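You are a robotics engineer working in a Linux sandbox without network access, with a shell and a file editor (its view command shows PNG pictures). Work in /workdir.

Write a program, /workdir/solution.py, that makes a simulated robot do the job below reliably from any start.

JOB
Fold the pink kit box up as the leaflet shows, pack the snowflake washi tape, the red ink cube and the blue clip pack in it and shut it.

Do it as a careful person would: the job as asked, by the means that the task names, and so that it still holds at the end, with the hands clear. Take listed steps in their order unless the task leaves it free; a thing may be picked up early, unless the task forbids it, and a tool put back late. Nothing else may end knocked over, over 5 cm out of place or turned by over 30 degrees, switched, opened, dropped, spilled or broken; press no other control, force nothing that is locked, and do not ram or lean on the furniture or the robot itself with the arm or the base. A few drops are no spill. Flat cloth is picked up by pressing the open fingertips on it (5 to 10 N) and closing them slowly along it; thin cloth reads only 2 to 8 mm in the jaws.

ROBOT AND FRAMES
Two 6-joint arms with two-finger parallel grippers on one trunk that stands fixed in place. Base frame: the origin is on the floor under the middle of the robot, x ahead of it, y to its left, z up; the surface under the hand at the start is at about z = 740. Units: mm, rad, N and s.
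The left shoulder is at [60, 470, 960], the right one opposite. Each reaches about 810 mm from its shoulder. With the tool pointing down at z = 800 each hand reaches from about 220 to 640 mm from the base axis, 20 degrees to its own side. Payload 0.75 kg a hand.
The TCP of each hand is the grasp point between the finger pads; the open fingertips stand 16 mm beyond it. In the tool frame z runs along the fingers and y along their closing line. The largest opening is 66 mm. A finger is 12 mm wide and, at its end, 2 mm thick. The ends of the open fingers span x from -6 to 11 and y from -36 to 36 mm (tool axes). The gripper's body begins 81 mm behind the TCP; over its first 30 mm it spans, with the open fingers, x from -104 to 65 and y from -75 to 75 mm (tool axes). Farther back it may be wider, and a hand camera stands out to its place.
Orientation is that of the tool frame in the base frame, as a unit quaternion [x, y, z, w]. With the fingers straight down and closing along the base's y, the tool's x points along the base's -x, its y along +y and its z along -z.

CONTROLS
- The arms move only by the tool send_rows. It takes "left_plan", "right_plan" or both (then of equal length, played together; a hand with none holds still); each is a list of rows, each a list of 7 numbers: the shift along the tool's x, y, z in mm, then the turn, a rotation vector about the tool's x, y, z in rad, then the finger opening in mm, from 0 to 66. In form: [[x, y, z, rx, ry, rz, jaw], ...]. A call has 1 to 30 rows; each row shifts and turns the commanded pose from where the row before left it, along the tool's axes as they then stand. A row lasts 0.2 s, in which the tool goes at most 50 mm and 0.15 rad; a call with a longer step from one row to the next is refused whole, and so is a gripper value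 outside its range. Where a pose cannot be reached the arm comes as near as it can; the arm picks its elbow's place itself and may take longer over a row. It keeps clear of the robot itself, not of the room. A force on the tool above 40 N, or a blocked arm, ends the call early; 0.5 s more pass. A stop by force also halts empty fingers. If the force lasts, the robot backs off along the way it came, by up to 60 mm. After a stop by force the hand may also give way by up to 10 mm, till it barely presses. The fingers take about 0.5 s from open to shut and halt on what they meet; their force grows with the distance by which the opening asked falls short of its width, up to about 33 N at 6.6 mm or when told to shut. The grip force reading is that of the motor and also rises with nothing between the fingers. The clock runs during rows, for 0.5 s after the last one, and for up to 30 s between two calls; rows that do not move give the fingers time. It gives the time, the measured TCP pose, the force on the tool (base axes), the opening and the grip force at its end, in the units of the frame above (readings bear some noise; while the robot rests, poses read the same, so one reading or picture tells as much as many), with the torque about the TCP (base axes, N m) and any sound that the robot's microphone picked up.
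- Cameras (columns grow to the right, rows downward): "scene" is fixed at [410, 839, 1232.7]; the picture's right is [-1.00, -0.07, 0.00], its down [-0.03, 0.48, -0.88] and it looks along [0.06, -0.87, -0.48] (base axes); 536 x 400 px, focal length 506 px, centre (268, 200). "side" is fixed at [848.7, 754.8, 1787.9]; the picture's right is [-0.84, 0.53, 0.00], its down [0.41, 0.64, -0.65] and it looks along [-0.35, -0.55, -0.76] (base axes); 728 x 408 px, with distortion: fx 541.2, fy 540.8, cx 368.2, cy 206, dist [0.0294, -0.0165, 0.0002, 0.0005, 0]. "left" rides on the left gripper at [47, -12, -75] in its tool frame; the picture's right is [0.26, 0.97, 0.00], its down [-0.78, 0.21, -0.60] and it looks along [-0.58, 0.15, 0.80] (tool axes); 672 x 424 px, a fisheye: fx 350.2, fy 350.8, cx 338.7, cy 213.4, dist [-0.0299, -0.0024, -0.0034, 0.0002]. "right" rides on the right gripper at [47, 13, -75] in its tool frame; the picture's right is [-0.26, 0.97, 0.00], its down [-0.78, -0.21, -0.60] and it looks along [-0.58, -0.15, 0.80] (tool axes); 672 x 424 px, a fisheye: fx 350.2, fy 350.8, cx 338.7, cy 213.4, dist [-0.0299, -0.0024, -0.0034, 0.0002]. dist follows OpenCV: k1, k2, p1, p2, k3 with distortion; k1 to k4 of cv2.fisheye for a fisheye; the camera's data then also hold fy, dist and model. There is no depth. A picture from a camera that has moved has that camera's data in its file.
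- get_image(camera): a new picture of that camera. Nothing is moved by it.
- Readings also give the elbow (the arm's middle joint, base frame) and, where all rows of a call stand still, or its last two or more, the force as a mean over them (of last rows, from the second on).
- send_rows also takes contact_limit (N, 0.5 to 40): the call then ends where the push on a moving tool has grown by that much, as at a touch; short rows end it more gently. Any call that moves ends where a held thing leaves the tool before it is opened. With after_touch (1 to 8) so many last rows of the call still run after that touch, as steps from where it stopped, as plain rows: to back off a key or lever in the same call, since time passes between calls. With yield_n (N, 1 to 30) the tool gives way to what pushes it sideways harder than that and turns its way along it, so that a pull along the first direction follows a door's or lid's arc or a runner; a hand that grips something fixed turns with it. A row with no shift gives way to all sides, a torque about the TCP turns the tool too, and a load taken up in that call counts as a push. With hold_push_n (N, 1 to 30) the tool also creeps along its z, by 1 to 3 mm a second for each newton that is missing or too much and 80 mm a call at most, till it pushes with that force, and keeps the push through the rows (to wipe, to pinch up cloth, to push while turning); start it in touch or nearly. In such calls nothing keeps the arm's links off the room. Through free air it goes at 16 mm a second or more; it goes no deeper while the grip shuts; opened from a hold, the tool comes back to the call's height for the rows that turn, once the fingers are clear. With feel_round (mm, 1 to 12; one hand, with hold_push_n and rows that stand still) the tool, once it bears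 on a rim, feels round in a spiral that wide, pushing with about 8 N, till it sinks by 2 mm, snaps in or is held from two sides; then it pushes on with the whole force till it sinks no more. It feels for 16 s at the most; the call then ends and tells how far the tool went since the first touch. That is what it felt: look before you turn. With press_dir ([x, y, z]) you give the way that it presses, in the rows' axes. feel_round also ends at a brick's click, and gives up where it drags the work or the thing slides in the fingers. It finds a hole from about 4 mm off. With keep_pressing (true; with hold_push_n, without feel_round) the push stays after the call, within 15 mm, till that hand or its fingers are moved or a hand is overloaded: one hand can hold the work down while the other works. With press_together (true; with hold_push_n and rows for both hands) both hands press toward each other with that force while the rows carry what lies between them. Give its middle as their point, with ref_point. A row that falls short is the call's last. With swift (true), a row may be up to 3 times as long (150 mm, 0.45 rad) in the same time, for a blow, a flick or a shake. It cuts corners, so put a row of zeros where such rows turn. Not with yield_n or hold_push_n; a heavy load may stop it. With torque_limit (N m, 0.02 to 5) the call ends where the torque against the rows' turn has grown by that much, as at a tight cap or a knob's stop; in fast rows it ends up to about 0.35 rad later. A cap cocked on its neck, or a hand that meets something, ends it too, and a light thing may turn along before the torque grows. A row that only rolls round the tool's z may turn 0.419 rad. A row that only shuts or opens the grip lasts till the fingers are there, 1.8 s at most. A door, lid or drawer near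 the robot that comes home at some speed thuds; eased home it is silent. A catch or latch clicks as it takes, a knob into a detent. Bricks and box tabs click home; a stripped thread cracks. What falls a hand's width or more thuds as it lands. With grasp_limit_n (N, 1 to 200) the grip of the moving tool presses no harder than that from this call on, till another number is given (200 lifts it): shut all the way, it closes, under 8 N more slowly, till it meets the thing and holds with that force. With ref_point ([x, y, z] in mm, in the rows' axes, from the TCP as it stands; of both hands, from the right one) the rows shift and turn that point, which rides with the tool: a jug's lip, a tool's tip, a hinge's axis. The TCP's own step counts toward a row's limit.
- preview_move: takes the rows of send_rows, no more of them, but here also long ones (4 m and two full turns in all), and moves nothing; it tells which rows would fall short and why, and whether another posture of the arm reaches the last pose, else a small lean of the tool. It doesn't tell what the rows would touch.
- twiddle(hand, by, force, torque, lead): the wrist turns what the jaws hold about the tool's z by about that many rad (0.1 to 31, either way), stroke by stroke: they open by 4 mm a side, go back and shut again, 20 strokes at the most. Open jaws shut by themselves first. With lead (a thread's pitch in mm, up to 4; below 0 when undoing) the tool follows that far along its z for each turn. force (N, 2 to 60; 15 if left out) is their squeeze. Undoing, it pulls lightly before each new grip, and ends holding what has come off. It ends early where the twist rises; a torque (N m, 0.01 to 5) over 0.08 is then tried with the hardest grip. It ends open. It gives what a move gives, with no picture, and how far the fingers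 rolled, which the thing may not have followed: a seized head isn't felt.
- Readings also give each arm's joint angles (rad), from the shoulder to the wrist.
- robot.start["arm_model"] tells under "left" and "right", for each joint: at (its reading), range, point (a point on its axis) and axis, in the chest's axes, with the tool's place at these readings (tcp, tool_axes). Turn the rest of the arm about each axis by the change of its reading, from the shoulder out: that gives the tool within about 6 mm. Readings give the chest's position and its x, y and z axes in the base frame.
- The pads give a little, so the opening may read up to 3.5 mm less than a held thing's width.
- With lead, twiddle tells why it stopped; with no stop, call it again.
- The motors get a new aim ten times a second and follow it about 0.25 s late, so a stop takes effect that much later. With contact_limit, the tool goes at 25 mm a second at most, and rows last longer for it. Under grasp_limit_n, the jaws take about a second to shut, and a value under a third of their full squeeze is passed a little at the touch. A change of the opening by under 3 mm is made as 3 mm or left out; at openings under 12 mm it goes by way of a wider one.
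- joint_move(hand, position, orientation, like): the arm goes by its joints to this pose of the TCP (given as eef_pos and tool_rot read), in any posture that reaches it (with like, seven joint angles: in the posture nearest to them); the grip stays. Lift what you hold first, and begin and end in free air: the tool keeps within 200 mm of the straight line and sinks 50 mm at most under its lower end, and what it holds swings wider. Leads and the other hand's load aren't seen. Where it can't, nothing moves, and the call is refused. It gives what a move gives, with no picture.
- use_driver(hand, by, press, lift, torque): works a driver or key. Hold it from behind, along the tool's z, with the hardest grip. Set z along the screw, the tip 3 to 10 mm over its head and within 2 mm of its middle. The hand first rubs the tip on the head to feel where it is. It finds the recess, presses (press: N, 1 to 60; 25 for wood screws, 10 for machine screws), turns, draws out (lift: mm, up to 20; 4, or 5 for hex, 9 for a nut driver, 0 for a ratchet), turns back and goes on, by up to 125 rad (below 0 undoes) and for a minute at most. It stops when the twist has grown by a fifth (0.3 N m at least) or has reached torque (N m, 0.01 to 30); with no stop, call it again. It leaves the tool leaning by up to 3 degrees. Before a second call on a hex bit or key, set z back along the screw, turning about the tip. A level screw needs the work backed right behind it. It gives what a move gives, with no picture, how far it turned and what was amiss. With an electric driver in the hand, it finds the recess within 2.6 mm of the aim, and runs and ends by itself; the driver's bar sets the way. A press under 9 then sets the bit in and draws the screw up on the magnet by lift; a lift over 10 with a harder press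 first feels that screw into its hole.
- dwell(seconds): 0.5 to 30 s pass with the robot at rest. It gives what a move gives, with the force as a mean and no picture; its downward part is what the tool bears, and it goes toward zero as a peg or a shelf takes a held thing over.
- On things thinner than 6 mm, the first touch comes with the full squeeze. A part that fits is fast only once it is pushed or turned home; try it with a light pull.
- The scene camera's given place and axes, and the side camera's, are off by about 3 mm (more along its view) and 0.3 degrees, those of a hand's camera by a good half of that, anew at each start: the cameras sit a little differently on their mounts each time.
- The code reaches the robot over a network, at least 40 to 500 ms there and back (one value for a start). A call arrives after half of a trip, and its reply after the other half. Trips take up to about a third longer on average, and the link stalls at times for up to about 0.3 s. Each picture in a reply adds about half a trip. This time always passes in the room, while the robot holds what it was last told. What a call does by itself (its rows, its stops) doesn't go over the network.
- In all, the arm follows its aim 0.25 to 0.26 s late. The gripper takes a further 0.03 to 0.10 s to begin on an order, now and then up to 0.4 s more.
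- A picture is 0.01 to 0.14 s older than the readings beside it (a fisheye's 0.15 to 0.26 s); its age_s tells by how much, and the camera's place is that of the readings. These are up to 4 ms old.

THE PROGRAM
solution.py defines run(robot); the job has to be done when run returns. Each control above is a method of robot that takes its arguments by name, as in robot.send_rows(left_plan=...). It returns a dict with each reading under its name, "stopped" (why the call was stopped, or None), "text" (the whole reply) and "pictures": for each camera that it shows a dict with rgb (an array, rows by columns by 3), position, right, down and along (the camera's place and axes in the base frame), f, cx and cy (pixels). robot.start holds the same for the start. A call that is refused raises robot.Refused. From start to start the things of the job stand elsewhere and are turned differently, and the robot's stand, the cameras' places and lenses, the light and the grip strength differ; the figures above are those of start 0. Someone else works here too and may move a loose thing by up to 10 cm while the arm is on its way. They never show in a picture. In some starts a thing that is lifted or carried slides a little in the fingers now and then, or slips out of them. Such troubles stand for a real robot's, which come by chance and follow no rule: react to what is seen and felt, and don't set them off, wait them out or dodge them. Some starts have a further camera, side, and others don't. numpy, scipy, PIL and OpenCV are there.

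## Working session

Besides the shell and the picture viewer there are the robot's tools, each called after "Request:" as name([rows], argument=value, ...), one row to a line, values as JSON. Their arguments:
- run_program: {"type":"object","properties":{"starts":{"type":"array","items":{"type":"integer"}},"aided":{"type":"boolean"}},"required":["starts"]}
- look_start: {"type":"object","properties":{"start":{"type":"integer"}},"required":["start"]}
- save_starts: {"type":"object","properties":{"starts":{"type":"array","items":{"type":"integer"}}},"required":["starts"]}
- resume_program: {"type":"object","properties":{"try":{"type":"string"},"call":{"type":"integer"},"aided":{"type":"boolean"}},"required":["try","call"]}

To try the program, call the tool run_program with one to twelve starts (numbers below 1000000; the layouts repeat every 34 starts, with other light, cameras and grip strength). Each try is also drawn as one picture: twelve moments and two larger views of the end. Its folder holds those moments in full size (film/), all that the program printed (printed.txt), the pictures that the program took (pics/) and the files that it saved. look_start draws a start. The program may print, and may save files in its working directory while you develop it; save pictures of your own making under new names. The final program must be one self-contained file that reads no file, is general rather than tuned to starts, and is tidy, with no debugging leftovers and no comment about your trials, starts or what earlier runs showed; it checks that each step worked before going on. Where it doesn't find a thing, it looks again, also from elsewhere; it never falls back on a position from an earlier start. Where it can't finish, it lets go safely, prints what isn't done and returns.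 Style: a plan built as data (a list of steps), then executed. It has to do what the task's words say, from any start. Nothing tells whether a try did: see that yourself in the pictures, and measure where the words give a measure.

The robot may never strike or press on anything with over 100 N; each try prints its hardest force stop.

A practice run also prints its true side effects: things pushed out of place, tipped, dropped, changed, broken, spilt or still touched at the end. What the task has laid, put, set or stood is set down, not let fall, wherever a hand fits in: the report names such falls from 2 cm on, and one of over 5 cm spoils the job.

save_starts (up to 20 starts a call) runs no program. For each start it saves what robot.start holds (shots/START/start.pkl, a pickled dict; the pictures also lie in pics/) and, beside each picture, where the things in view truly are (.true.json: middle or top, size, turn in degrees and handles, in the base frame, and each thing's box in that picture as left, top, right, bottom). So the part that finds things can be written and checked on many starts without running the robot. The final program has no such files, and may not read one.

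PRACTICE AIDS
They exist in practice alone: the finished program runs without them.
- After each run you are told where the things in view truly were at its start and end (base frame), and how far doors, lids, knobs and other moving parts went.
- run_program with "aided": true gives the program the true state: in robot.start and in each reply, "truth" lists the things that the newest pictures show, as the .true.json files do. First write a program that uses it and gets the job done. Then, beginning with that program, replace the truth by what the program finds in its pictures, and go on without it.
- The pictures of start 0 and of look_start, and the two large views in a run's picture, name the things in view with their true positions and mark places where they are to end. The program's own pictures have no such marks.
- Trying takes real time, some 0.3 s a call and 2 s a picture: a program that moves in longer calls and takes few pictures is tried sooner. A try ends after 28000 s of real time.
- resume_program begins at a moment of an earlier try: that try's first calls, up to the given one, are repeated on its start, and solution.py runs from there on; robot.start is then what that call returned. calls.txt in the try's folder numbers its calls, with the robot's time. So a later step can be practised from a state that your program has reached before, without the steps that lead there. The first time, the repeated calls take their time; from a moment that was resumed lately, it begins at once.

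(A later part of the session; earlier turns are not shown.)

Request:
run_program(starts=[101,102,103,104,105,106,107,108,109,110], aided=false)

```text
start 101: the program ran to its end; ended at 1698 s after 706 calls; force stops 1, the hardest at 44 N; side effects: none; picture: runs/055_start101/film.png
truly, at the start (base frame, mm): pink kit box middle [430.0, 293.0, 741.0], turned -99.0 degrees; snowflake washi tape middle [507.0, 57.0, 757.0], turned -8.0 degrees; pink kit box inside top [431.0, 293.0, 743.0], turned -99.0 degrees; red ink cube middle [481.0, -18.0, 757.0], turned 160.0 degrees; blue clip pack middle [434.0, -81.0, 757.0], turned 146.0 degrees; pink kit box front wall middle [341.0, 307.0, 741.0], turned to -0.0 degrees (shut 90.0, open 0.0); pink kit box right side middle [414.0, 194.0, 741.0], turned to -0.0 degrees (shut 90.0, open 0.0); pink kit box right front ear middle [323.0, 208.0, 741.0], turned to -0.0 degrees (shut 90.0, open 0.0); pink kit box wall top middle [314.0, 311.0, 741.0], turned to -0.0 degrees (shut 90.0, open 0.0); pink kit box inner wall middle [288.0, 315.0, 741.0], turned to 0.0 degrees (shut 90.0, open 0.0); pink kit box back wall middle [519.0, 279.0, 741.0], turned to -0.0 degrees (shut 90.0, open 0.0); pink kit box right back ear middle [503.0, 180.0, 741.0], turned to 0.0 degrees (shut 90.0, open 0.0); pink kit box left side middle [445.0, 392.0, 741.0], turned to -0.0 degrees (shut 90.0, open 0.0); pink kit box left front ear middle [354.0, 406.0, 741.0], turned to -0.0 degrees (shut 90.0, open 0.0); goods board middle [474.0, -14.0, 744.0], turned 152.0 degrees; pink kit box left back ear middle [534.0, 378.0, 741.0], turned to 0.0 degrees (shut 90.0, open 0.0)
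truly, at the end (base frame, mm): pink kit box inside top [335.0, 214.0, 743.0], turned 2.0 degrees; pink kit box back wall middle [333.0, 280.0, 765.0], turned to 87.3 degrees (shut 90.0, open 0.0); pink kit box lid middle [335.0, 220.0, 788.0], turned to 92.9 degrees (shut 90.0, open 0.0); pink kit box left lid wing middle [263.0, 214.0, 771.0], turned to 90.7 degrees (shut 90.0, open 0.0); pink kit box left side middle [258.0, 210.0, 765.0], turned to 89.2 degrees (shut 90.0, open 0.0); pink kit box right side middle [412.0, 215.0, 765.0], turned to 89.2 degrees (shut 90.0, open 0.0); pink kit box wall top middle [337.0, 149.0, 789.0], turned to 86.7 degrees (shut 90.0, open 0.0); pink kit box lid flap middle [337.0, 157.0, 769.0], turned to 86.7 degrees (shut 90.0, open 0.0); pink kit box inner wall middle [337.0, 153.0, 766.0], turned to 92.4 degrees (shut 90.0, open 0.0); pink kit box front wall middle [337.0, 146.0, 765.0], turned to 89.4 degrees (shut 90.0, open 0.0)
truly, parts that move: pink kit box front wall turns from 90 (shut) to 0 (open) degrees: -0 at the start, -3.6 to 91 on the way, 89.4 at the end; pink kit box right side turns from 90 (shut) to 0 (open) degrees: -0 at the start, -0 to 136.9 on the way, 89.2 at the end; pink kit box right front ear turns from 90 (shut) to 0 (open) degrees: -0 at the start, -4.9 to 145.6 on the way, 89.6 at the end; pink kit box wall top turns from 90 (shut) to 0 (open) degrees: -0 at the start, -1 to 89.9 on the way, 86.7 at the end; pink kit box inner wall turns from 90 (shut) to 0 (open) degrees: 0 at the start, -0.5 to 109.1 on the way, 92.4 at the end; pink kit box back wall turns from 90 (shut) to 0 (open) degrees: -0 at the start, -1.4 to 90.6 on the way, 87.3 at the end; pink kit box right back ear turns from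 90 (shut) to 0 (open) degrees: 0 at the start, -4.9 to 145.7 on the way, 89.4 at the end; pink kit box left side turns from 90 (shut) to 0 (open) degrees: -0 at the start, -0 to 144.7 on the way, 89.2 at the end
While trying to slide the board back: the move was stopped: stopped in row 6 (right hand): the force on the tool passed its limit at 44 N (the readings are from after the stop); the commanded pose is now the measured one
While trying to slide the board back: the board would not slide back
The box is folded, packed and shut.

start 102: the program ran to its end; ended at 1381 s after 651 calls; force stops 0; side effects: none; picture: runs/055_start102/film.png
truly, at the start (base frame, mm): pink kit box middle [431.0, 145.0, 741.0], turned -51.0 degrees; snowflake washi tape middle [393.0, -103.0, 757.0], turned 31.0 degrees; pink kit box inside top [432.0, 147.0, 743.0], turned -51.0 degrees; red ink cube middle [421.0, -177.0, 757.0], turned -161.0 degrees; blue clip pack middle [424.0, -256.0, 757.0], turned -175.0 degrees; pink kit box front wall middle [360.0, 89.0, 741.0], turned to -0.0 degrees (shut 90.0, open 0.0); pink kit box wall top middle [339.0, 73.0, 741.0], turned to -0.0 degrees (shut 90.0, open 0.0); pink kit box left side middle [368.0, 224.0, 741.0], turned to -0.0 degrees (shut 90.0, open 0.0); pink kit box left front ear middle [296.0, 166.0, 741.0], turned to -0.0 degrees (shut 90.0, open 0.0); pink kit box inner wall middle [318.0, 56.0, 741.0], turned to 0.0 degrees (shut 90.0, open 0.0); pink kit box right side middle [493.0, 67.0, 741.0], turned to -0.0 degrees (shut 90.0, open 0.0); pink kit box back wall middle [501.0, 202.0, 741.0], turned to -0.0 degrees (shut 90.0, open 0.0); pink kit box right front ear middle [421.0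, 10.0, 741.0], turned to -0.0 degrees (shut 90.0, open 0.0); pink kit box left back ear middle [439.0, 280.0, 741.0], turned to 0.0 degrees (shut 90.0, open 0.0); pink kit box right back ear middle [563.0, 123.0, 741.0], turned to 0.0 degrees (shut 90.0, open 0.0); pink kit box lid middle [568.0, 255.0, 741.0], turned to -0.0 degrees (shut 90.0, open 0.0)
truly, at the end (base frame, mm): pink kit box middle [341.0, 52.0, 741.0], turned 1.0 degrees; snowflake washi tape middle [308.0, 51.0, 752.0], turned 46.0 degrees; pink kit box inside top [341.0, 53.0, 743.0], turned 1.0 degrees; red ink cube middle [364.0, 84.0, 752.0], turned -179.0 degrees; blue clip pack middle [370.0, 42.0, 752.0], turned -179.0 degrees; goods board middle [409.0, -172.0, 744.0], turned -165.0 degrees; pink kit box back wall middle [340.0, 119.0, 765.0], turned to 87.3 degrees (shut 90.0, open 0.0); pink kit box left back ear middle [290.0, 114.0, 765.0], turned to 89.4 degrees (shut 90.0, open 0.0); pink kit box right back ear middle [390.0, 116.0, 765.0], turned to 89.4 degrees (shut 90.0, open 0.0); pink kit box lid middle [341.0, 59.0, 789.0], turned to 92.6 degrees (shut 90.0, open 0.0); pink kit box left lid wing middle [269.0, 54.0, 771.0], turned to 90.5 degrees (shut 90.0, open 0.0); pink kit box left side middle [264.0, 50.0, 765.0], turned to 89.5 degrees (shut 90.0, open 0.0); pink kit box right lid wing middle [413.0, 57.0, 771.0], turned to 90.7 degrees (shut 90.0, open 0.0); pink kit box right side middle [418.0, 53.0, 765.0], turned to 89.5 degrees (shut 90.0, open 0.0); pink kit box wall top middle [342.0, -12.0, 788.0], turned to 91.8 degrees (shut 90.0, open 0.0)
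truly, parts that move: pink kit box front wall turns from 90 (shut) to 0 (open) degrees: -0 at the start, -0.1 to 91 on the way, 89.4 at the end; pink kit box wall top turns from 90 (shut) to 0 (open) degrees: -0 at the start, -0.9 to 97.7 on the way, 91.8 at the end; pink kit box left side turns from 90 (shut) to 0 (open) degrees: -0 at the start, -0 to 143.5 on the way, 89.5 at the end; pink kit box left front ear turns from 90 (shut) to 0 (open) degrees: -0 at the start, -20.5 to 145.9 on the way, 89.6 at the end; pink kit box inner wall turns from 90 (shut) to 0 (open) degrees: 0 at the start, -0.4 to 108.7 on the way, 87.3 at the end; pink kit box right side turns from 90 (shut) to 0 (open) degrees: -0 at the start, -0 to 138.9 on the way, 89.5 at the end; pink kit box back wall turns from 90 (shut) to 0 (open) degrees: -0 at the start, -3.8 to 90.6 on the way, 87.3 at the end; pink kit box right front ear turns from 90 (shut) to 0 (open) degrees: -0 at the start, -9.3 to 144.7 on the way, 89.6 at the end
While trying to pack the washi tape: the move was stopped: stopped in row 1 (right hand): the held thing left the tool; the commanded pose is now the measured one
While trying to pack the ink cube: the move was stopped: stopped in row 7 (right hand): the held thing left the tool; the commanded pose is now the measured one
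The box is folded, packed and shut.

start 103: the program ran to its end; ended at 1321 s after 601 calls; force stops 0; side effects: none; picture: runs/055_start103/film.png
truly, at the start (base frame, mm): pink kit box middle [335.0, 33.0, 741.0], turned -111.0 degrees; snowflake washi tape middle [296.0, -212.0, 757.0], turned 57.0 degrees; pink kit box inside top [337.0, 32.0, 743.0], turned -111.0 degrees; red ink cube middle [353.0, -267.0, 757.0], turned -135.0 degrees; blue clip pack middle [390.0, -336.0, 757.0], turned -149.0 degrees; pink kit box right side middle [300.0, -61.0, 741.0], turned to -0.0 degrees (shut 90.0, open 0.0); pink kit box right front ear middle [213.0, -28.0, 741.0], turned to -0.0 degrees (shut 90.0, open 0.0); pink kit box front wall middle [251.0, 65.0, 741.0], turned to -0.0 degrees (shut 90.0, open 0.0); pink kit box wall top middle [226.0, 75.0, 741.0], turned to -0.0 degrees (shut 90.0, open 0.0); pink kit box inner wall middle [201.0, 84.0, 741.0], turned to 0.0 degrees (shut 90.0, open 0.0); pink kit box right back ear middle [383.0, -93.0, 741.0], turned to 0.0 degrees (shut 90.0, open 0.0); pink kit box back wall middle [420.0, 0.0, 741.0], turned to -0.0 degrees (shut 90.0, open 0.0); pink kit box left side middle [371.0, 126.0, 741.0], turned to -0.0 degrees (shut 90.0, open 0.0); pink kit box left front ear middle [285.0, 159.0, 741.0], turned to -0.0 degrees (shut 90.0, open 0.0); pink kit box left back ear middle [455.0, 94.0, 741.0], turned to 0.0 degrees (shut 90.0, open 0.0); pink kit box right lid wing middle [470.0, -115.0, 741.0], turned to 0.0 degrees (shut 90.0, open 0.0)
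truly, at the end (base frame, mm): pink kit box middle [337.0, 55.0, 741.0], turned 1.0 degrees; snowflake washi tape middle [307.0, 58.0, 752.0], turned 57.0 degrees; pink kit box inside top [337.0, 57.0, 743.0], turned 1.0 degrees; red ink cube middle [361.0, 83.0, 752.0], turned -180.0 degrees; blue clip pack middle [363.0, 44.0, 752.0], turned -178.0 degrees; goods board middle [344.0, -268.0, 744.0], turned -142.0 degrees; pink kit box back wall middle [336.0, 123.0, 765.0], turned to 87.4 degrees (shut 90.0, open 0.0); pink kit box left back ear middle [286.0, 118.0, 765.0], turned to 89.4 degrees (shut 90.0, open 0.0); pink kit box right back ear middle [386.0, 120.0, 765.0], turned to 89.4 degrees (shut 90.0, open 0.0); pink kit box lid middle [337.0, 62.0, 788.0], turned to 93.4 degrees (shut 90.0, open 0.0); pink kit box left lid wing middle [265.0, 58.0, 770.0], turned to 90.0 degrees (shut 90.0, open 0.0); pink kit box left side middle [260.0, 54.0, 765.0], turned to 89.7 degrees (shut 90.0, open 0.0); pink kit box right lid wing middle [409.0, 61.0, 770.0], turned to 91.0 degrees (shut 90.0, open 0.0); pink kit box right side middle [414.0, 57.0, 765.0], turned to 89.7 degrees (shut 90.0, open 0.0); pink kit box wall top middle [338.0, -8.0, 788.0], turned to 90.7 degrees (shut 90.0, open 0.0)
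truly, parts that move: pink kit box right side turns from 90 (shut) to 0 (open) degrees: -0 at the start, -0 to 138 on the way, 89.7 at the end; pink kit box right front ear turns from 90 (shut) to 0 (open) degrees: -0 at the start, -7.3 to 144.8 on the way, 89.6 at the end; pink kit box front wall turns from 90 (shut) to 0 (open) degrees: -0 at the start, -0.4 to 90.6 on the way, 89.4 at the end; pink kit box wall top turns from 90 (shut) to 0 (open) degrees: -0 at the start, -1.1 to 97.3 on the way, 90.7 at the end; pink kit box inner wall turns from 90 (shut) to 0 (open) degrees: 0 at the start, -0.9 to 105.7 on the way, 88.4 at the end; pink kit box right back ear turns from 90 (shut) to 0 (open) degrees: 0 at the start, -7.3 to 146 on the way, 89.4 at the end; pink kit box back wall turns from 90 (shut) to 0 (open) degrees: -0 at the start, -2.7 to 90.6 on the way, 87.4 at the end; pink kit box left side turns from 90 (shut) to 0 (open) degrees: -0 at the start, -0 to 144.3 on the way, 89.7 at the end
The box is folded, packed and shut.

start 104: the program ran to its end; ended at 1336 s after 619 calls; force stops 0; side effects: none; picture: runs/055_start104/film.png
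truly, at the start (base frame, mm): pink kit box middle [395.0, 121.0, 741.0], turned -87.0 degrees; snowflake washi tape middle [323.0, -212.0, 757.0], turned -170.0 degrees; pink kit box inside top [397.0, 121.0, 743.0], turned -87.0 degrees; red ink cube middle [324.0, -133.0, 757.0], turned -2.0 degrees; blue clip pack middle [349.0, -58.0, 757.0], turned -16.0 degrees; goods board middle [332.0, -134.0, 744.0], turned -10.0 degrees; pink kit box wall top middle [278.0, 115.0, 741.0], turned to -0.0 degrees (shut 90.0, open 0.0); pink kit box inner wall middle [252.0, 114.0, 741.0], turned to 0.0 degrees (shut 90.0, open 0.0); pink kit box front wall middle [305.0, 117.0, 741.0], turned to -0.0 degrees (shut 90.0, open 0.0); pink kit box right front ear middle [308.0, 17.0, 741.0], turned to -0.0 degrees (shut 90.0, open 0.0); pink kit box right side middle [400.0, 21.0, 741.0], turned to -0.0 degrees (shut 90.0, open 0.0); pink kit box left front ear middle [298.0, 217.0, 741.0], turned to -0.0 degrees (shut 90.0, open 0.0); pink kit box right back ear middle [490.0, 25.0, 741.0], turned to 0.0 degrees (shut 90.0, open 0.0); pink kit box left side middle [391.0, 221.0, 741.0], turned to -0.0 degrees (shut 90.0, open 0.0); pink kit box back wall middle [485.0, 125.0, 741.0], turned to -0.0 degrees (shut 90.0, open 0.0); pink kit box left back ear middle [480.0, 225.0, 741.0], turned to 0.0 degrees (shut 90.0, open 0.0)
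truly, at the end (base frame, mm): pink kit box middle [339.0, 86.0, 741.0], turned 1.0 degrees; snowflake washi tape middle [306.0, 87.0, 752.0], turned -112.0 degrees; pink kit box inside top [339.0, 88.0, 743.0], turned 1.0 degrees; red ink cube middle [362.0, 113.0, 752.0], turned 1.0 degrees; blue clip pack middle [368.0, 75.0, 752.0], turned 0.0 degrees; pink kit box back wall middle [339.0, 154.0, 765.0], turned to 87.3 degrees (shut 90.0, open 0.0); pink kit box right back ear middle [389.0, 151.0, 765.0], turned to 89.4 degrees (shut 90.0, open 0.0); goods board middle [328.0, -135.0, 744.0], turned -14.0 degrees; pink kit box lid middle [339.0, 94.0, 788.0], turned to 92.7 degrees (shut 90.0, open 0.0); pink kit box left lid wing middle [268.0, 90.0, 771.0], turned to 90.7 degrees (shut 90.0, open 0.0); pink kit box left side middle [263.0, 85.0, 765.0], turned to 89.3 degrees (shut 90.0, open 0.0); pink kit box right lid wing middle [411.0, 92.0, 771.0], turned to 91.0 degrees (shut 90.0, open 0.0); pink kit box right side middle [416.0, 88.0, 765.0], turned to 89.2 degrees (shut 90.0, open 0.0); pink kit box wall top middle [340.0, 23.0, 789.0], turned to 89.7 degrees (shut 90.0, open 0.0); pink kit box lid flap middle [340.0, 31.0, 770.0], turned to 86.9 degrees (shut 90.0, open 0.0); pink kit box inner wall middle [340.0, 27.0, 765.0], turned to 89.5 degrees (shut 90.0, open 0.0)
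truly, parts that move: pink kit box wall top turns from 90 (shut) to 0 (open) degrees: -0 at the start, -1.2 to 91.2 on the way, 89.7 at the end; pink kit box inner wall turns from 90 (shut) to 0 (open) degrees: 0 at the start, -0.6 to 110.8 on the way, 89.5 at the end; pink kit box front wall turns from 90 (shut) to 0 (open) degrees: -0 at the start, -2.6 to 91.1 on the way, 89.4 at the end; pink kit box right front ear turns from 90 (shut) to 0 (open) degrees: -0 at the start, -5.2 to 146.1 on the way, 89.6 at the end; pink kit box right side turns from 90 (shut) to 0 (open) degrees: -0 at the start, -0 to 137 on the way, 89.2 at the end; pink kit box left front ear turns from 90 (shut) to 0 (open) degrees: -0 at the start, -20 to 145.6 on the way, 89.6 at the end; pink kit box right back ear turns from 90 (shut) to 0 (open) degrees: 0 at the start, -5.2 to 145.6 on the way, 89.4 at the end; pink kit box left side turns from 90 (shut) to 0 (open) degrees: -0 at the start, -0 to 143.3 on the way, 89.3 at the end
The box is folded, packed and shut.

start 105: the program ran to its end; ended at 1233 s after 582 calls; force stops 0; side effects: none; picture: runs/055_start105/film.png
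truly, at the start (base frame, mm): pink kit box middle [454.0, 199.0, 741.0], turned 15.0 degrees; snowflake washi tape middle [286.0, -100.0, 757.0], turned 105.0 degrees; pink kit box inside top [453.0, 200.0, 743.0], turned 15.0 degrees; red ink cube middle [365.0, -94.0, 757.0], turned -87.0 degrees; blue clip pack middle [442.0, -113.0, 757.0], turned -101.0 degrees; goods board middle [364.0, -102.0, 744.0], turned -95.0 degrees; pink kit box left side middle [357.0, 172.0, 741.0], turned to -0.0 degrees (shut 90.0, open 0.0); pink kit box left front ear middle [381.0, 83.0, 741.0], turned to -0.0 degrees (shut 90.0, open 0.0); pink kit box left back ear middle [333.0, 259.0, 741.0], turned to 0.0 degrees (shut 90.0, open 0.0); pink kit box front wall middle [477.0, 111.0, 741.0], turned to -0.0 degrees (shut 90.0, open 0.0); pink kit box inner wall middle [491.0, 60.0, 741.0], turned to 0.0 degrees (shut 90.0, open 0.0); pink kit box back wall middle [430.0, 286.0, 741.0], turned to -0.0 degrees (shut 90.0, open 0.0); pink kit box wall top middle [484.0, 86.0, 741.0], turned to -0.0 degrees (shut 90.0, open 0.0); pink kit box left lid wing middle [320.0, 347.0, 741.0], turned to 0.0 degrees (shut 90.0, open 0.0); pink kit box lid middle [407.0, 368.0, 741.0], turned to -0.0 degrees (shut 90.0, open 0.0); pink kit box right side middle [550.0, 225.0, 741.0], turned to -0.0 degrees (shut 90.0, open 0.0)
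truly, at the end (base frame, mm): pink kit box middle [337.0, 51.0, 741.0], turned 1.0 degrees; snowflake washi tape middle [306.0, 57.0, 752.0], turned 112.0 degrees; pink kit box inside top [337.0, 53.0, 743.0], turned 1.0 degrees; red ink cube middle [356.0, 86.0, 752.0], turned -88.0 degrees; blue clip pack middle [362.0, 41.0, 752.0], turned 2.0 degrees; pink kit box back wall middle [336.0, 119.0, 765.0], turned to 87.2 degrees (shut 90.0, open 0.0); pink kit box left back ear middle [286.0, 114.0, 765.0], turned to 89.4 degrees (shut 90.0, open 0.0); pink kit box right back ear middle [386.0, 116.0, 765.0], turned to 89.4 degrees (shut 90.0, open 0.0); goods board middle [361.0, -102.0, 744.0], turned -81.0 degrees; pink kit box lid middle [337.0, 59.0, 789.0], turned to 91.9 degrees (shut 90.0, open 0.0); pink kit box left lid wing middle [265.0, 54.0, 772.0], turned to 89.9 degrees (shut 90.0, open 0.0); pink kit box left side middle [260.0, 50.0, 765.0], turned to 89.4 degrees (shut 90.0, open 0.0); pink kit box right lid wing middle [409.0, 57.0, 772.0], turned to 90.5 degrees (shut 90.0, open 0.0); pink kit box right side middle [414.0, 53.0, 765.0], turned to 89.4 degrees (shut 90.0, open 0.0); pink kit box wall top middle [338.0, -12.0, 788.0], turned to 91.4 degrees (shut 90.0, open 0.0)
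truly, parts that move: pink kit box left side turns from 90 (shut) to 0 (open) degrees: -0 at the start, -0 to 141.9 on the way, 89.4 at the end; pink kit box left front ear turns from 90 (shut) to 0 (open) degrees: -0 at the start, -16.3 to 145.6 on the way, 89.6 at the end; pink kit box left back ear turns from 90 (shut) to 0 (open) degrees: 0 at the start, -16.2 to 146.3 on the way, 89.4 at the end; pink kit box front wall turns from 90 (shut) to 0 (open) degrees: -0 at the start, -0.7 to 91.3 on the way, 89.4 at the end; pink kit box inner wall turns from 90 (shut) to 0 (open) degrees: 0 at the start, -0.6 to 110.2 on the way, 87.8 at the end; pink kit box back wall turns from 90 (shut) to 0 (open) degrees: -0 at the start, -4 to 90.6 on the way, 87.2 at the end; pink kit box wall top turns from 90 (shut) to 0 (open) degrees: -0 at the start, -1.1 to 97.4 on the way, 91.4 at the end; pink kit box left lid wing turns from 90 (shut) to 0 (open) degrees: 0 at the start, 0 to 155.5 on the way, 89.9 at the end
The box is folded, packed and shut.

start 106: the program ran to its end; ended at 1207 s after 573 calls; force stops 0; side effects: none; picture: runs/055_start106/film.png
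truly, at the start (base frame, mm): pink kit box middle [379.0, 106.0, 741.0], turned -43.0 degrees; snowflake washi tape middle [349.0, -119.0, 757.0], turned 9.0 degrees; pink kit box inside top [380.0, 107.0, 743.0], turned -43.0 degrees; red ink cube middle [347.0, -198.0, 757.0], turned 177.0 degrees; blue clip pack middle [321.0, -273.0, 757.0], turned 163.0 degrees; goods board middle [339.0, -197.0, 744.0], turned 169.0 degrees; pink kit box left side middle [306.0, 174.0, 741.0], turned to -0.0 degrees (shut 90.0, open 0.0); pink kit box front wall middle [317.0, 40.0, 741.0], turned to -0.0 degrees (shut 90.0, open 0.0); pink kit box left front ear middle [243.0, 107.0, 741.0], turned to -0.0 degrees (shut 90.0, open 0.0); pink kit box wall top middle [299.0, 20.0, 741.0], turned to -0.0 degrees (shut 90.0, open 0.0); pink kit box left back ear middle [368.0, 239.0, 741.0], turned to 0.0 degrees (shut 90.0, open 0.0); pink kit box back wall middle [441.0, 171.0, 741.0], turned to -0.0 degrees (shut 90.0, open 0.0); pink kit box inner wall middle [281.0, 1.0, 741.0], turned to 0.0 degrees (shut 90.0, open 0.0); pink kit box right side middle [452.0, 37.0, 741.0], turned to -0.0 degrees (shut 90.0, open 0.0); pink kit box right front ear middle [389.0, -30.0, 741.0], turned to -0.0 degrees (shut 90.0, open 0.0); pink kit box right back ear middle [514.0, 102.0, 741.0], turned to 0.0 degrees (shut 90.0, open 0.0)
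truly, at the end (base frame, mm): pink kit box middle [339.0, 54.0, 741.0], turned 1.0 degrees; pink kit box inside top [339.0, 56.0, 743.0], turned 1.0 degrees; goods board middle [336.0, -194.0, 744.0], turned 171.0 degrees; pink kit box back wall middle [337.0, 122.0, 765.0], turned to 87.2 degrees (shut 90.0, open 0.0); pink kit box left back ear middle [287.0, 117.0, 765.0], turned to 89.4 degrees (shut 90.0, open 0.0); pink kit box lid middle [339.0, 62.0, 789.0], turned to 92.1 degrees (shut 90.0, open 0.0); pink kit box left lid wing middle [267.0, 57.0, 772.0], turned to 90.6 degrees (shut 90.0, open 0.0); pink kit box left side middle [262.0, 53.0, 765.0], turned to 89.3 degrees (shut 90.0, open 0.0); pink kit box right lid wing middle [411.0, 60.0, 772.0], turned to 90.9 degrees (shut 90.0, open 0.0); pink kit box right side middle [416.0, 56.0, 765.0], turned to 89.2 degrees (shut 90.0, open 0.0); pink kit box wall top middle [340.0, -9.0, 789.0], turned to 89.7 degrees (shut 90.0, open 0.0)
truly, parts that move: pink kit box left side turns from 90 (shut) to 0 (open) degrees: -0 at the start, -0 to 143 on the way, 89.3 at the end; pink kit box front wall turns from 90 (shut) to 0 (open) degrees: -0 at the start, -3 to 91.1 on the way, 89.4 at the end; pink kit box left front ear turns from 90 (shut) to 0 (open) degrees: -0 at the start, -19.2 to 145.5 on the way, 89.6 at the end; pink kit box wall top turns from 90 (shut) to 0 (open) degrees: -0 at the start, -1 to 97.4 on the way, 89.7 at the end; pink kit box left back ear turns from 90 (shut) to 0 (open) degrees: 0 at the start, -19.2 to 145.3 on the way, 89.4 at the end; pink kit box back wall turns from 90 (shut) to 0 (open) degrees: -0 at the start, -5.9 to 90.6 on the way, 87.2 at the end; pink kit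 box inner wall turns from 90 (shut) to 0 (open) degrees: 0 at the start, -0.4 to 111.9 on the way, 89.5 at the end; pink kit box right side turns from 90 (shut) to 0 (open) degrees: -0 at the start, -0 to 138.7 on the way, 89.2 at the end
The box is folded, packed and shut.

start 107: the program ran to its end; ended at 1543 s after 634 calls; force stops 0; side effects: none; picture: runs/055_start107/film.png
truly, at the start (base frame, mm): pink kit box middle [327.0, 109.0, 741.0], turned -48.0 degrees; snowflake washi tape middle [316.0, -289.0, 757.0], turned -150.0 degrees; pink kit box inside top [328.0, 110.0, 743.0], turned -48.0 degrees; red ink cube middle [289.0, -215.0, 757.0], turned 18.0 degrees; blue clip pack middle [287.0, -136.0, 757.0], turned 4.0 degrees; pink kit box right side middle [395.0, 35.0, 741.0], turned to -0.0 degrees (shut 90.0, open 0.0); pink kit box front wall middle [260.0, 48.0, 741.0], turned to -0.0 degrees (shut 90.0, open 0.0); pink kit box right front ear middle [326.0, -27.0, 741.0], turned to -0.0 degrees (shut 90.0, open 0.0); pink kit box back wall middle [394.0, 170.0, 741.0], turned to -0.0 degrees (shut 90.0, open 0.0); pink kit box wall top middle [240.0, 30.0, 741.0], turned to -0.0 degrees (shut 90.0, open 0.0); pink kit box right back ear middle [461.0, 95.0, 741.0], turned to 0.0 degrees (shut 90.0, open 0.0); pink kit box left side middle [259.0, 183.0, 741.0], turned to -0.0 degrees (shut 90.0, open 0.0); pink kit box inner wall middle [221.0, 12.0, 741.0], turned to 0.0 degrees (shut 90.0, open 0.0); goods board middle [297.0, -213.0, 744.0], turned 10.0 degrees; pink kit box left front ear middle [191.0, 120.0, 741.0], turned to -0.0 degrees (shut 90.0, open 0.0); pink kit box left back ear middle [326.0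, 243.0, 741.0], turned to 0.0 degrees (shut 90.0, open 0.0)
truly, at the end (base frame, mm): pink kit box middle [335.0, 53.0, 741.0], turned 1.0 degrees; snowflake washi tape middle [301.0, 56.0, 752.0], turned -151.0 degrees; pink kit box inside top [335.0, 55.0, 743.0], turned 1.0 degrees; red ink cube middle [356.0, 82.0, 752.0], turned 0.0 degrees; blue clip pack middle [361.0, 43.0, 752.0], turned 2.0 degrees; goods board middle [296.0, -230.0, 744.0], turned 7.0 degrees; pink kit box back wall middle [334.0, 121.0, 765.0], turned to 87.3 degrees (shut 90.0, open 0.0); pink kit box left back ear middle [284.0, 116.0, 765.0], turned to 89.4 degrees (shut 90.0, open 0.0); pink kit box right back ear middle [384.0, 118.0, 765.0], turned to 89.4 degrees (shut 90.0, open 0.0); pink kit box lid middle [335.0, 61.0, 789.0], turned to 92.4 degrees (shut 90.0, open 0.0); pink kit box left lid wing middle [263.0, 57.0, 771.0], turned to 91.5 degrees (shut 90.0, open 0.0); pink kit box left side middle [258.0, 52.0, 765.0], turned to 89.3 degrees (shut 90.0, open 0.0); pink kit box right lid wing middle [406.0, 59.0, 771.0], turned to 91.0 degrees (shut 90.0, open 0.0); pink kit box right side middle [412.0, 55.0, 765.0], turned to 89.3 degrees (shut 90.0, open 0.0)
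truly, parts that move: pink kit box right side turns from 90 (shut) to 0 (open) degrees: -0 at the start, -0 to 138.9 on the way, 89.3 at the end; pink kit box front wall turns from 90 (shut) to 0 (open) degrees: -0 at the start, -4.4 to 91 on the way, 89.4 at the end; pink kit box right front ear turns from 90 (shut) to 0 (open) degrees: -0 at the start, -9.1 to 146.4 on the way, 89.6 at the end; pink kit box back wall turns from 90 (shut) to 0 (open) degrees: -0 at the start, -3.5 to 90.6 on the way, 87.3 at the end; pink kit box wall top turns from 90 (shut) to 0 (open) degrees: -0 at the start, -1 to 91.7 on the way, 88.2 at the end; pink kit box right back ear turns from 90 (shut) to 0 (open) degrees: 0 at the start, -9.1 to 146 on the way, 89.4 at the end; pink kit box left side turns from 90 (shut) to 0 (open) degrees: -0 at the start, -0 to 143.2 on the way, 89.3 at the end; pink kit box inner wall turns from 90 (shut) to 0 (open) degrees: 0 at the start, -0.6 to 106.6 on the way, 90.9 at the end
The box is folded, packed and shut.

start 108: the program ran to its end; ended at 1264 s after 596 calls; force stops 0; side effects: none; picture: runs/055_start108/film.png
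truly, at the start (base frame, mm): pink kit box middle [466.0, 82.0, 741.0], turned -33.0 degrees; snowflake washi tape middle [387.0, -174.0, 757.0], turned -14.0 degrees; pink kit box inside top [467.0, 84.0, 743.0], turned -33.0 degrees; red ink cube middle [353.0, -246.0, 757.0], turned 154.0 degrees; blue clip pack middle [299.0, -304.0, 757.0], turned 140.0 degrees; goods board middle [347.0, -242.0, 744.0], turned 146.0 degrees; pink kit box left front ear middle [332.0, 59.0, 741.0], turned to -0.0 degrees (shut 90.0, open 0.0); pink kit box left side middle [382.0, 137.0, 741.0], turned to -0.0 degrees (shut 90.0, open 0.0); pink kit box front wall middle [417.0, 7.0, 741.0], turned to -0.0 degrees (shut 90.0, open 0.0); pink kit box wall top middle [403.0, -16.0, 741.0], turned to -0.0 degrees (shut 90.0, open 0.0); pink kit box inner wall middle [388.0, -38.0, 741.0], turned to 0.0 degrees (shut 90.0, open 0.0); pink kit box left back ear middle [431.0, 212.0, 741.0], turned to 0.0 degrees (shut 90.0, open 0.0); pink kit box back wall middle [515.0, 158.0, 741.0], turned to -0.0 degrees (shut 90.0, open 0.0); pink kit box right front ear middle [500.0, -49.0, 741.0], turned to -0.0 degrees (shut 90.0, open 0.0); pink kit box right side middle [550.0, 28.0, 741.0], turned to -0.0 degrees (shut 90.0, open 0.0); pink kit box right back ear middle [599.0, 104.0, 741.0], turned to 0.0 degrees (shut 90.0, open 0.0)
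truly, at the end (base frame, mm): pink kit box middle [339.0, 51.0, 741.0], turned 1.0 degrees; snowflake washi tape middle [302.0, 57.0, 752.0], turned -13.0 degrees; pink kit box inside top [339.0, 53.0, 743.0], turned 1.0 degrees; goods board middle [344.0, -235.0, 744.0], turned 147.0 degrees; pink kit box back wall middle [337.0, 119.0, 765.0], turned to 87.3 degrees (shut 90.0, open 0.0); pink kit box left back ear middle [287.0, 114.0, 765.0], turned to 89.4 degrees (shut 90.0, open 0.0); pink kit box right back ear middle [387.0, 116.0, 765.0], turned to 89.4 degrees (shut 90.0, open 0.0); pink kit box lid middle [338.0, 58.0, 788.0], turned to 93.3 degrees (shut 90.0, open 0.0); pink kit box left lid wing middle [266.0, 54.0, 770.0], turned to 89.2 degrees (shut 90.0, open 0.0); pink kit box left side middle [262.0, 50.0, 765.0], turned to 89.5 degrees (shut 90.0, open 0.0); pink kit box right lid wing middle [410.0, 57.0, 770.0], turned to 90.4 degrees (shut 90.0, open 0.0); pink kit box right side middle [415.0, 53.0, 765.0], turned to 89.5 degrees (shut 90.0, open 0.0); pink kit box wall top middle [340.0, -12.0, 788.0], turned to 91.2 degrees (shut 90.0, open 0.0)
truly, parts that move: pink kit box left front ear turns from 90 (shut) to 0 (open) degrees: -0 at the start, -20.3 to 145.6 on the way, 89.6 at the end; pink kit box left side turns from 90 (shut) to 0 (open) degrees: -0 at the start, -0 to 143.4 on the way, 89.5 at the end; pink kit box front wall turns from 90 (shut) to 0 (open) degrees: -0 at the start, -1 to 91.1 on the way, 89.4 at the end; pink kit box wall top turns from 90 (shut) to 0 (open) degrees: -0 at the start, -1 to 97.4 on the way, 91.2 at the end; pink kit box inner wall turns from 90 (shut) to 0 (open) degrees: 0 at the start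, -0.6 to 106.7 on the way, 87.9 at the end; pink kit box left back ear turns from 90 (shut) to 0 (open) degrees: 0 at the start, -20.3 to 145.7 on the way, 89.4 at the end; pink kit box back wall turns from 90 (shut) to 0 (open) degrees: -0 at the start, -3.5 to 90.6 on the way, 87.3 at the end; pink kit box right front ear turns from 90 (shut) to 0 (open) degrees: -0 at the start, -8.2 to 145.8 on the way, 89.6 at the end
The box is folded, packed and shut.

start 109: the program ran to its end; ended at 1364 s after 608 calls; force stops 0; side effects: none; picture: runs/055_start109/film.png
truly, at the start (base frame, mm): pink kit box middle [376.0, 136.0, 741.0], turned -69.0 degrees; snowflake washi tape middle [422.0, -200.0, 757.0], turned -147.0 degrees; pink kit box inside top [378.0, 136.0, 743.0], turned -69.0 degrees; red ink cube middle [391.0, -127.0, 757.0], turned 21.0 degrees; blue clip pack middle [386.0, -48.0, 757.0], turned 7.0 degrees; goods board middle [399.0, -125.0, 744.0], turned 13.0 degrees; pink kit box front wall middle [292.0, 104.0, 741.0], turned to -0.0 degrees (shut 90.0, open 0.0); pink kit box wall top middle [267.0, 95.0, 741.0], turned to -0.0 degrees (shut 90.0, open 0.0); pink kit box right side middle [412.0, 42.0, 741.0], turned to -0.0 degrees (shut 90.0, open 0.0); pink kit box right front ear middle [325.0, 10.0, 741.0], turned to -0.0 degrees (shut 90.0, open 0.0); pink kit box inner wall middle [242.0, 85.0, 741.0], turned to 0.0 degrees (shut 90.0, open 0.0); pink kit box left side middle [341.0, 229.0, 741.0], turned to -0.0 degrees (shut 90.0, open 0.0); pink kit box left front ear middle [255.0, 197.0, 741.0], turned to -0.0 degrees (shut 90.0, open 0.0); pink kit box back wall middle [461.0, 167.0, 741.0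], turned to -0.0 degrees (shut 90.0, open 0.0); pink kit box right back ear middle [495.0, 73.0, 741.0], turned to 0.0 degrees (shut 90.0, open 0.0); pink kit box left back ear middle [425.0, 261.0, 741.0], turned to 0.0 degrees (shut 90.0, open 0.0)
truly, at the end (base frame, mm): pink kit box middle [345.0, 97.0, 741.0], turned 1.0 degrees; snowflake washi tape middle [315.0, 100.0, 752.0], turned -149.0 degrees; pink kit box inside top [345.0, 99.0, 743.0], turned 1.0 degrees; red ink cube middle [372.0, 129.0, 752.0], turned 2.0 degrees; blue clip pack middle [373.0, 88.0, 752.0], turned 2.0 degrees; pink kit box back wall middle [344.0, 165.0, 765.0], turned to 87.2 degrees (shut 90.0, open 0.0); pink kit box left back ear middle [294.0, 159.0, 765.0], turned to 89.4 degrees (shut 90.0, open 0.0); pink kit box right back ear middle [394.0, 161.0, 765.0], turned to 89.4 degrees (shut 90.0, open 0.0); pink kit box lid middle [345.0, 104.0, 789.0], turned to 92.0 degrees (shut 90.0, open 0.0); pink kit box left lid wing middle [273.0, 100.0, 772.0], turned to 90.7 degrees (shut 90.0, open 0.0); goods board middle [395.0, -126.0, 744.0], turned 9.0 degrees; pink kit box left side middle [269.0, 95.0, 765.0], turned to 89.4 degrees (shut 90.0, open 0.0); pink kit box right lid wing middle [417.0, 102.0, 772.0], turned to 90.4 degrees (shut 90.0, open 0.0); pink kit box right side middle [422.0, 98.0, 765.0], turned to 89.4 degrees (shut 90.0, open 0.0); pink kit box wall top middle [346.0, 33.0, 788.0], turned to 90.9 degrees (shut 90.0, open 0.0); pink kit box lid flap middle [346.0, 42.0, 771.0], turned to 87.4 degrees (shut 90.0, open 0.0)
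truly, parts that move: pink kit box front wall turns from 90 (shut) to 0 (open) degrees: -0 at the start, -1.3 to 91.1 on the way, 89.4 at the end; pink kit box wall top turns from 90 (shut) to 0 (open) degrees: -0 at the start, -1 to 92.4 on the way, 90.9 at the end; pink kit box right side turns from 90 (shut) to 0 (open) degrees: -0 at the start, -0 to 137.5 on the way, 89.4 at the end; pink kit box right front ear turns from 90 (shut) to 0 (open) degrees: -0 at the start, -6.2 to 146.6 on the way, 89.6 at the end; pink kit box inner wall turns from 90 (shut) to 0 (open) degrees: 0 at the start, -0.8 to 109 on the way, 88.3 at the end; pink kit box left side turns from 90 (shut) to 0 (open) degrees: -0 at the start, -0 to 143.3 on the way, 89.4 at the end; pink kit box left front ear turns from 90 (shut) to 0 (open) degrees: -0 at the start, -20 to 146 on the way, 89.6 at the end; pink kit box back wall turns from 90 (shut) to 0 (open) degrees: -0 at the start, -2.8 to 90.6 on the way, 87.2 at the end
The box is folded, packed and shut.

start 110: the program ran to its end; ended at 1318 s after 577 calls; force stops 0; side effects: none; picture: runs/055_start110/film.png
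truly, at the start (base frame, mm): pink kit box middle [445.0, 200.0, 741.0], turned 0.0 degrees; snowflake washi tape middle [363.0, -59.0, 757.0], turned 48.0 degrees; pink kit box inside top [445.0, 201.0, 743.0], turned 0.0 degrees; red ink cube middle [411.0, -122.0, 757.0], turned -144.0 degrees; blue clip pack middle [437.0, -197.0, 757.0], turned -158.0 degrees; pink kit box left side middle [345.0, 200.0, 741.0], turned to -0.0 degrees (shut 90.0, open 0.0); pink kit box left front ear middle [345.0, 107.0, 741.0], turned to -0.0 degrees (shut 90.0, open 0.0); pink kit box front wall middle [445.0, 109.0, 741.0], turned to -0.0 degrees (shut 90.0, open 0.0); goods board middle [404.0, -126.0, 744.0], turned -152.0 degrees; pink kit box wall top middle [445.0, 82.0, 741.0], turned to -0.0 degrees (shut 90.0, open 0.0); pink kit box left back ear middle [345.0, 289.0, 741.0], turned to 0.0 degrees (shut 90.0, open 0.0); pink kit box back wall middle [445.0, 290.0, 741.0], turned to -0.0 degrees (shut 90.0, open 0.0); pink kit box inner wall middle [445.0, 56.0, 741.0], turned to 0.0 degrees (shut 90.0, open 0.0); pink kit box right side middle [545.0, 200.0, 741.0], turned to -0.0 degrees (shut 90.0, open 0.0); pink kit box right front ear middle [545.0, 107.0, 741.0], turned to -0.0 degrees (shut 90.0, open 0.0); pink kit box right back ear middle [545.0, 289.0, 741.0], turned to 0.0 degrees (shut 90.0, open 0.0)
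truly, at the end (base frame, mm): pink kit box middle [339.0, 104.0, 741.0], turned 1.0 degrees; snowflake washi tape middle [306.0, 105.0, 752.0], turned 54.0 degrees; pink kit box inside top [339.0, 106.0, 743.0], turned 1.0 degrees; red ink cube middle [361.0, 132.0, 752.0], turned -178.0 degrees; blue clip pack middle [366.0, 94.0, 752.0], turned -178.0 degrees; pink kit box back wall middle [337.0, 172.0, 765.0], turned to 87.4 degrees (shut 90.0, open 0.0); pink kit box left back ear middle [287.0, 166.0, 765.0], turned to 89.4 degrees (shut 90.0, open 0.0); pink kit box right back ear middle [388.0, 169.0, 765.0], turned to 89.4 degrees (shut 90.0, open 0.0); pink kit box lid middle [339.0, 111.0, 787.0], turned to 94.0 degrees (shut 90.0, open 0.0); pink kit box left lid wing middle [267.0, 107.0, 769.0], turned to 90.3 degrees (shut 90.0, open 0.0); pink kit box left side middle [263.0, 102.0, 765.0], turned to 89.6 degrees (shut 90.0, open 0.0); pink kit box right lid wing middle [411.0, 111.0, 769.0], turned to 90.3 degrees (shut 90.0, open 0.0); goods board middle [399.0, -124.0, 744.0], turned -147.0 degrees; pink kit box right side middle [416.0, 106.0, 765.0], turned to 89.5 degrees (shut 90.0, open 0.0); pink kit box wall top middle [341.0, 41.0, 788.0], turned to 90.7 degrees (shut 90.0, open 0.0); pink kit box lid flap middle [341.0, 49.0, 766.0], turned to 85.6 degrees (shut 90.0, open 0.0)
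truly, parts that move: pink kit box left side turns from 90 (shut) to 0 (open) degrees: -0 at the start, -0 to 144 on the way, 89.6 at the end; pink kit box left front ear turns from 90 (shut) to 0 (open) degrees: -0 at the start, -21.9 to 145.4 on the way, 89.6 at the end; pink kit box front wall turns from 90 (shut) to 0 (open) degrees: -0 at the start, -1.3 to 91 on the way, 89.4 at the end; pink kit box wall top turns from 90 (shut) to 0 (open) degrees: -0 at the start, -2.8 to 97.5 on the way, 90.7 at the end; pink kit box left back ear turns from 90 (shut) to 0 (open) degrees: 0 at the start, -21.9 to 145.1 on the way, 89.4 at the end; pink kit box back wall turns from 90 (shut) to 0 (open) degrees: -0 at the start, -1.3 to 90.6 on the way, 87.4 at the end; pink kit box inner wall turns from 90 (shut) to 0 (open) degrees: 0 at the start, -0.6 to 106.4 on the way, 88.4 at the end; pink kit box right side turns from 90 (shut) to 0 (open) degrees: -0 at the start, -0 to 136.9 on the way, 89.5 at the end
The box is folded, packed and shut.
```

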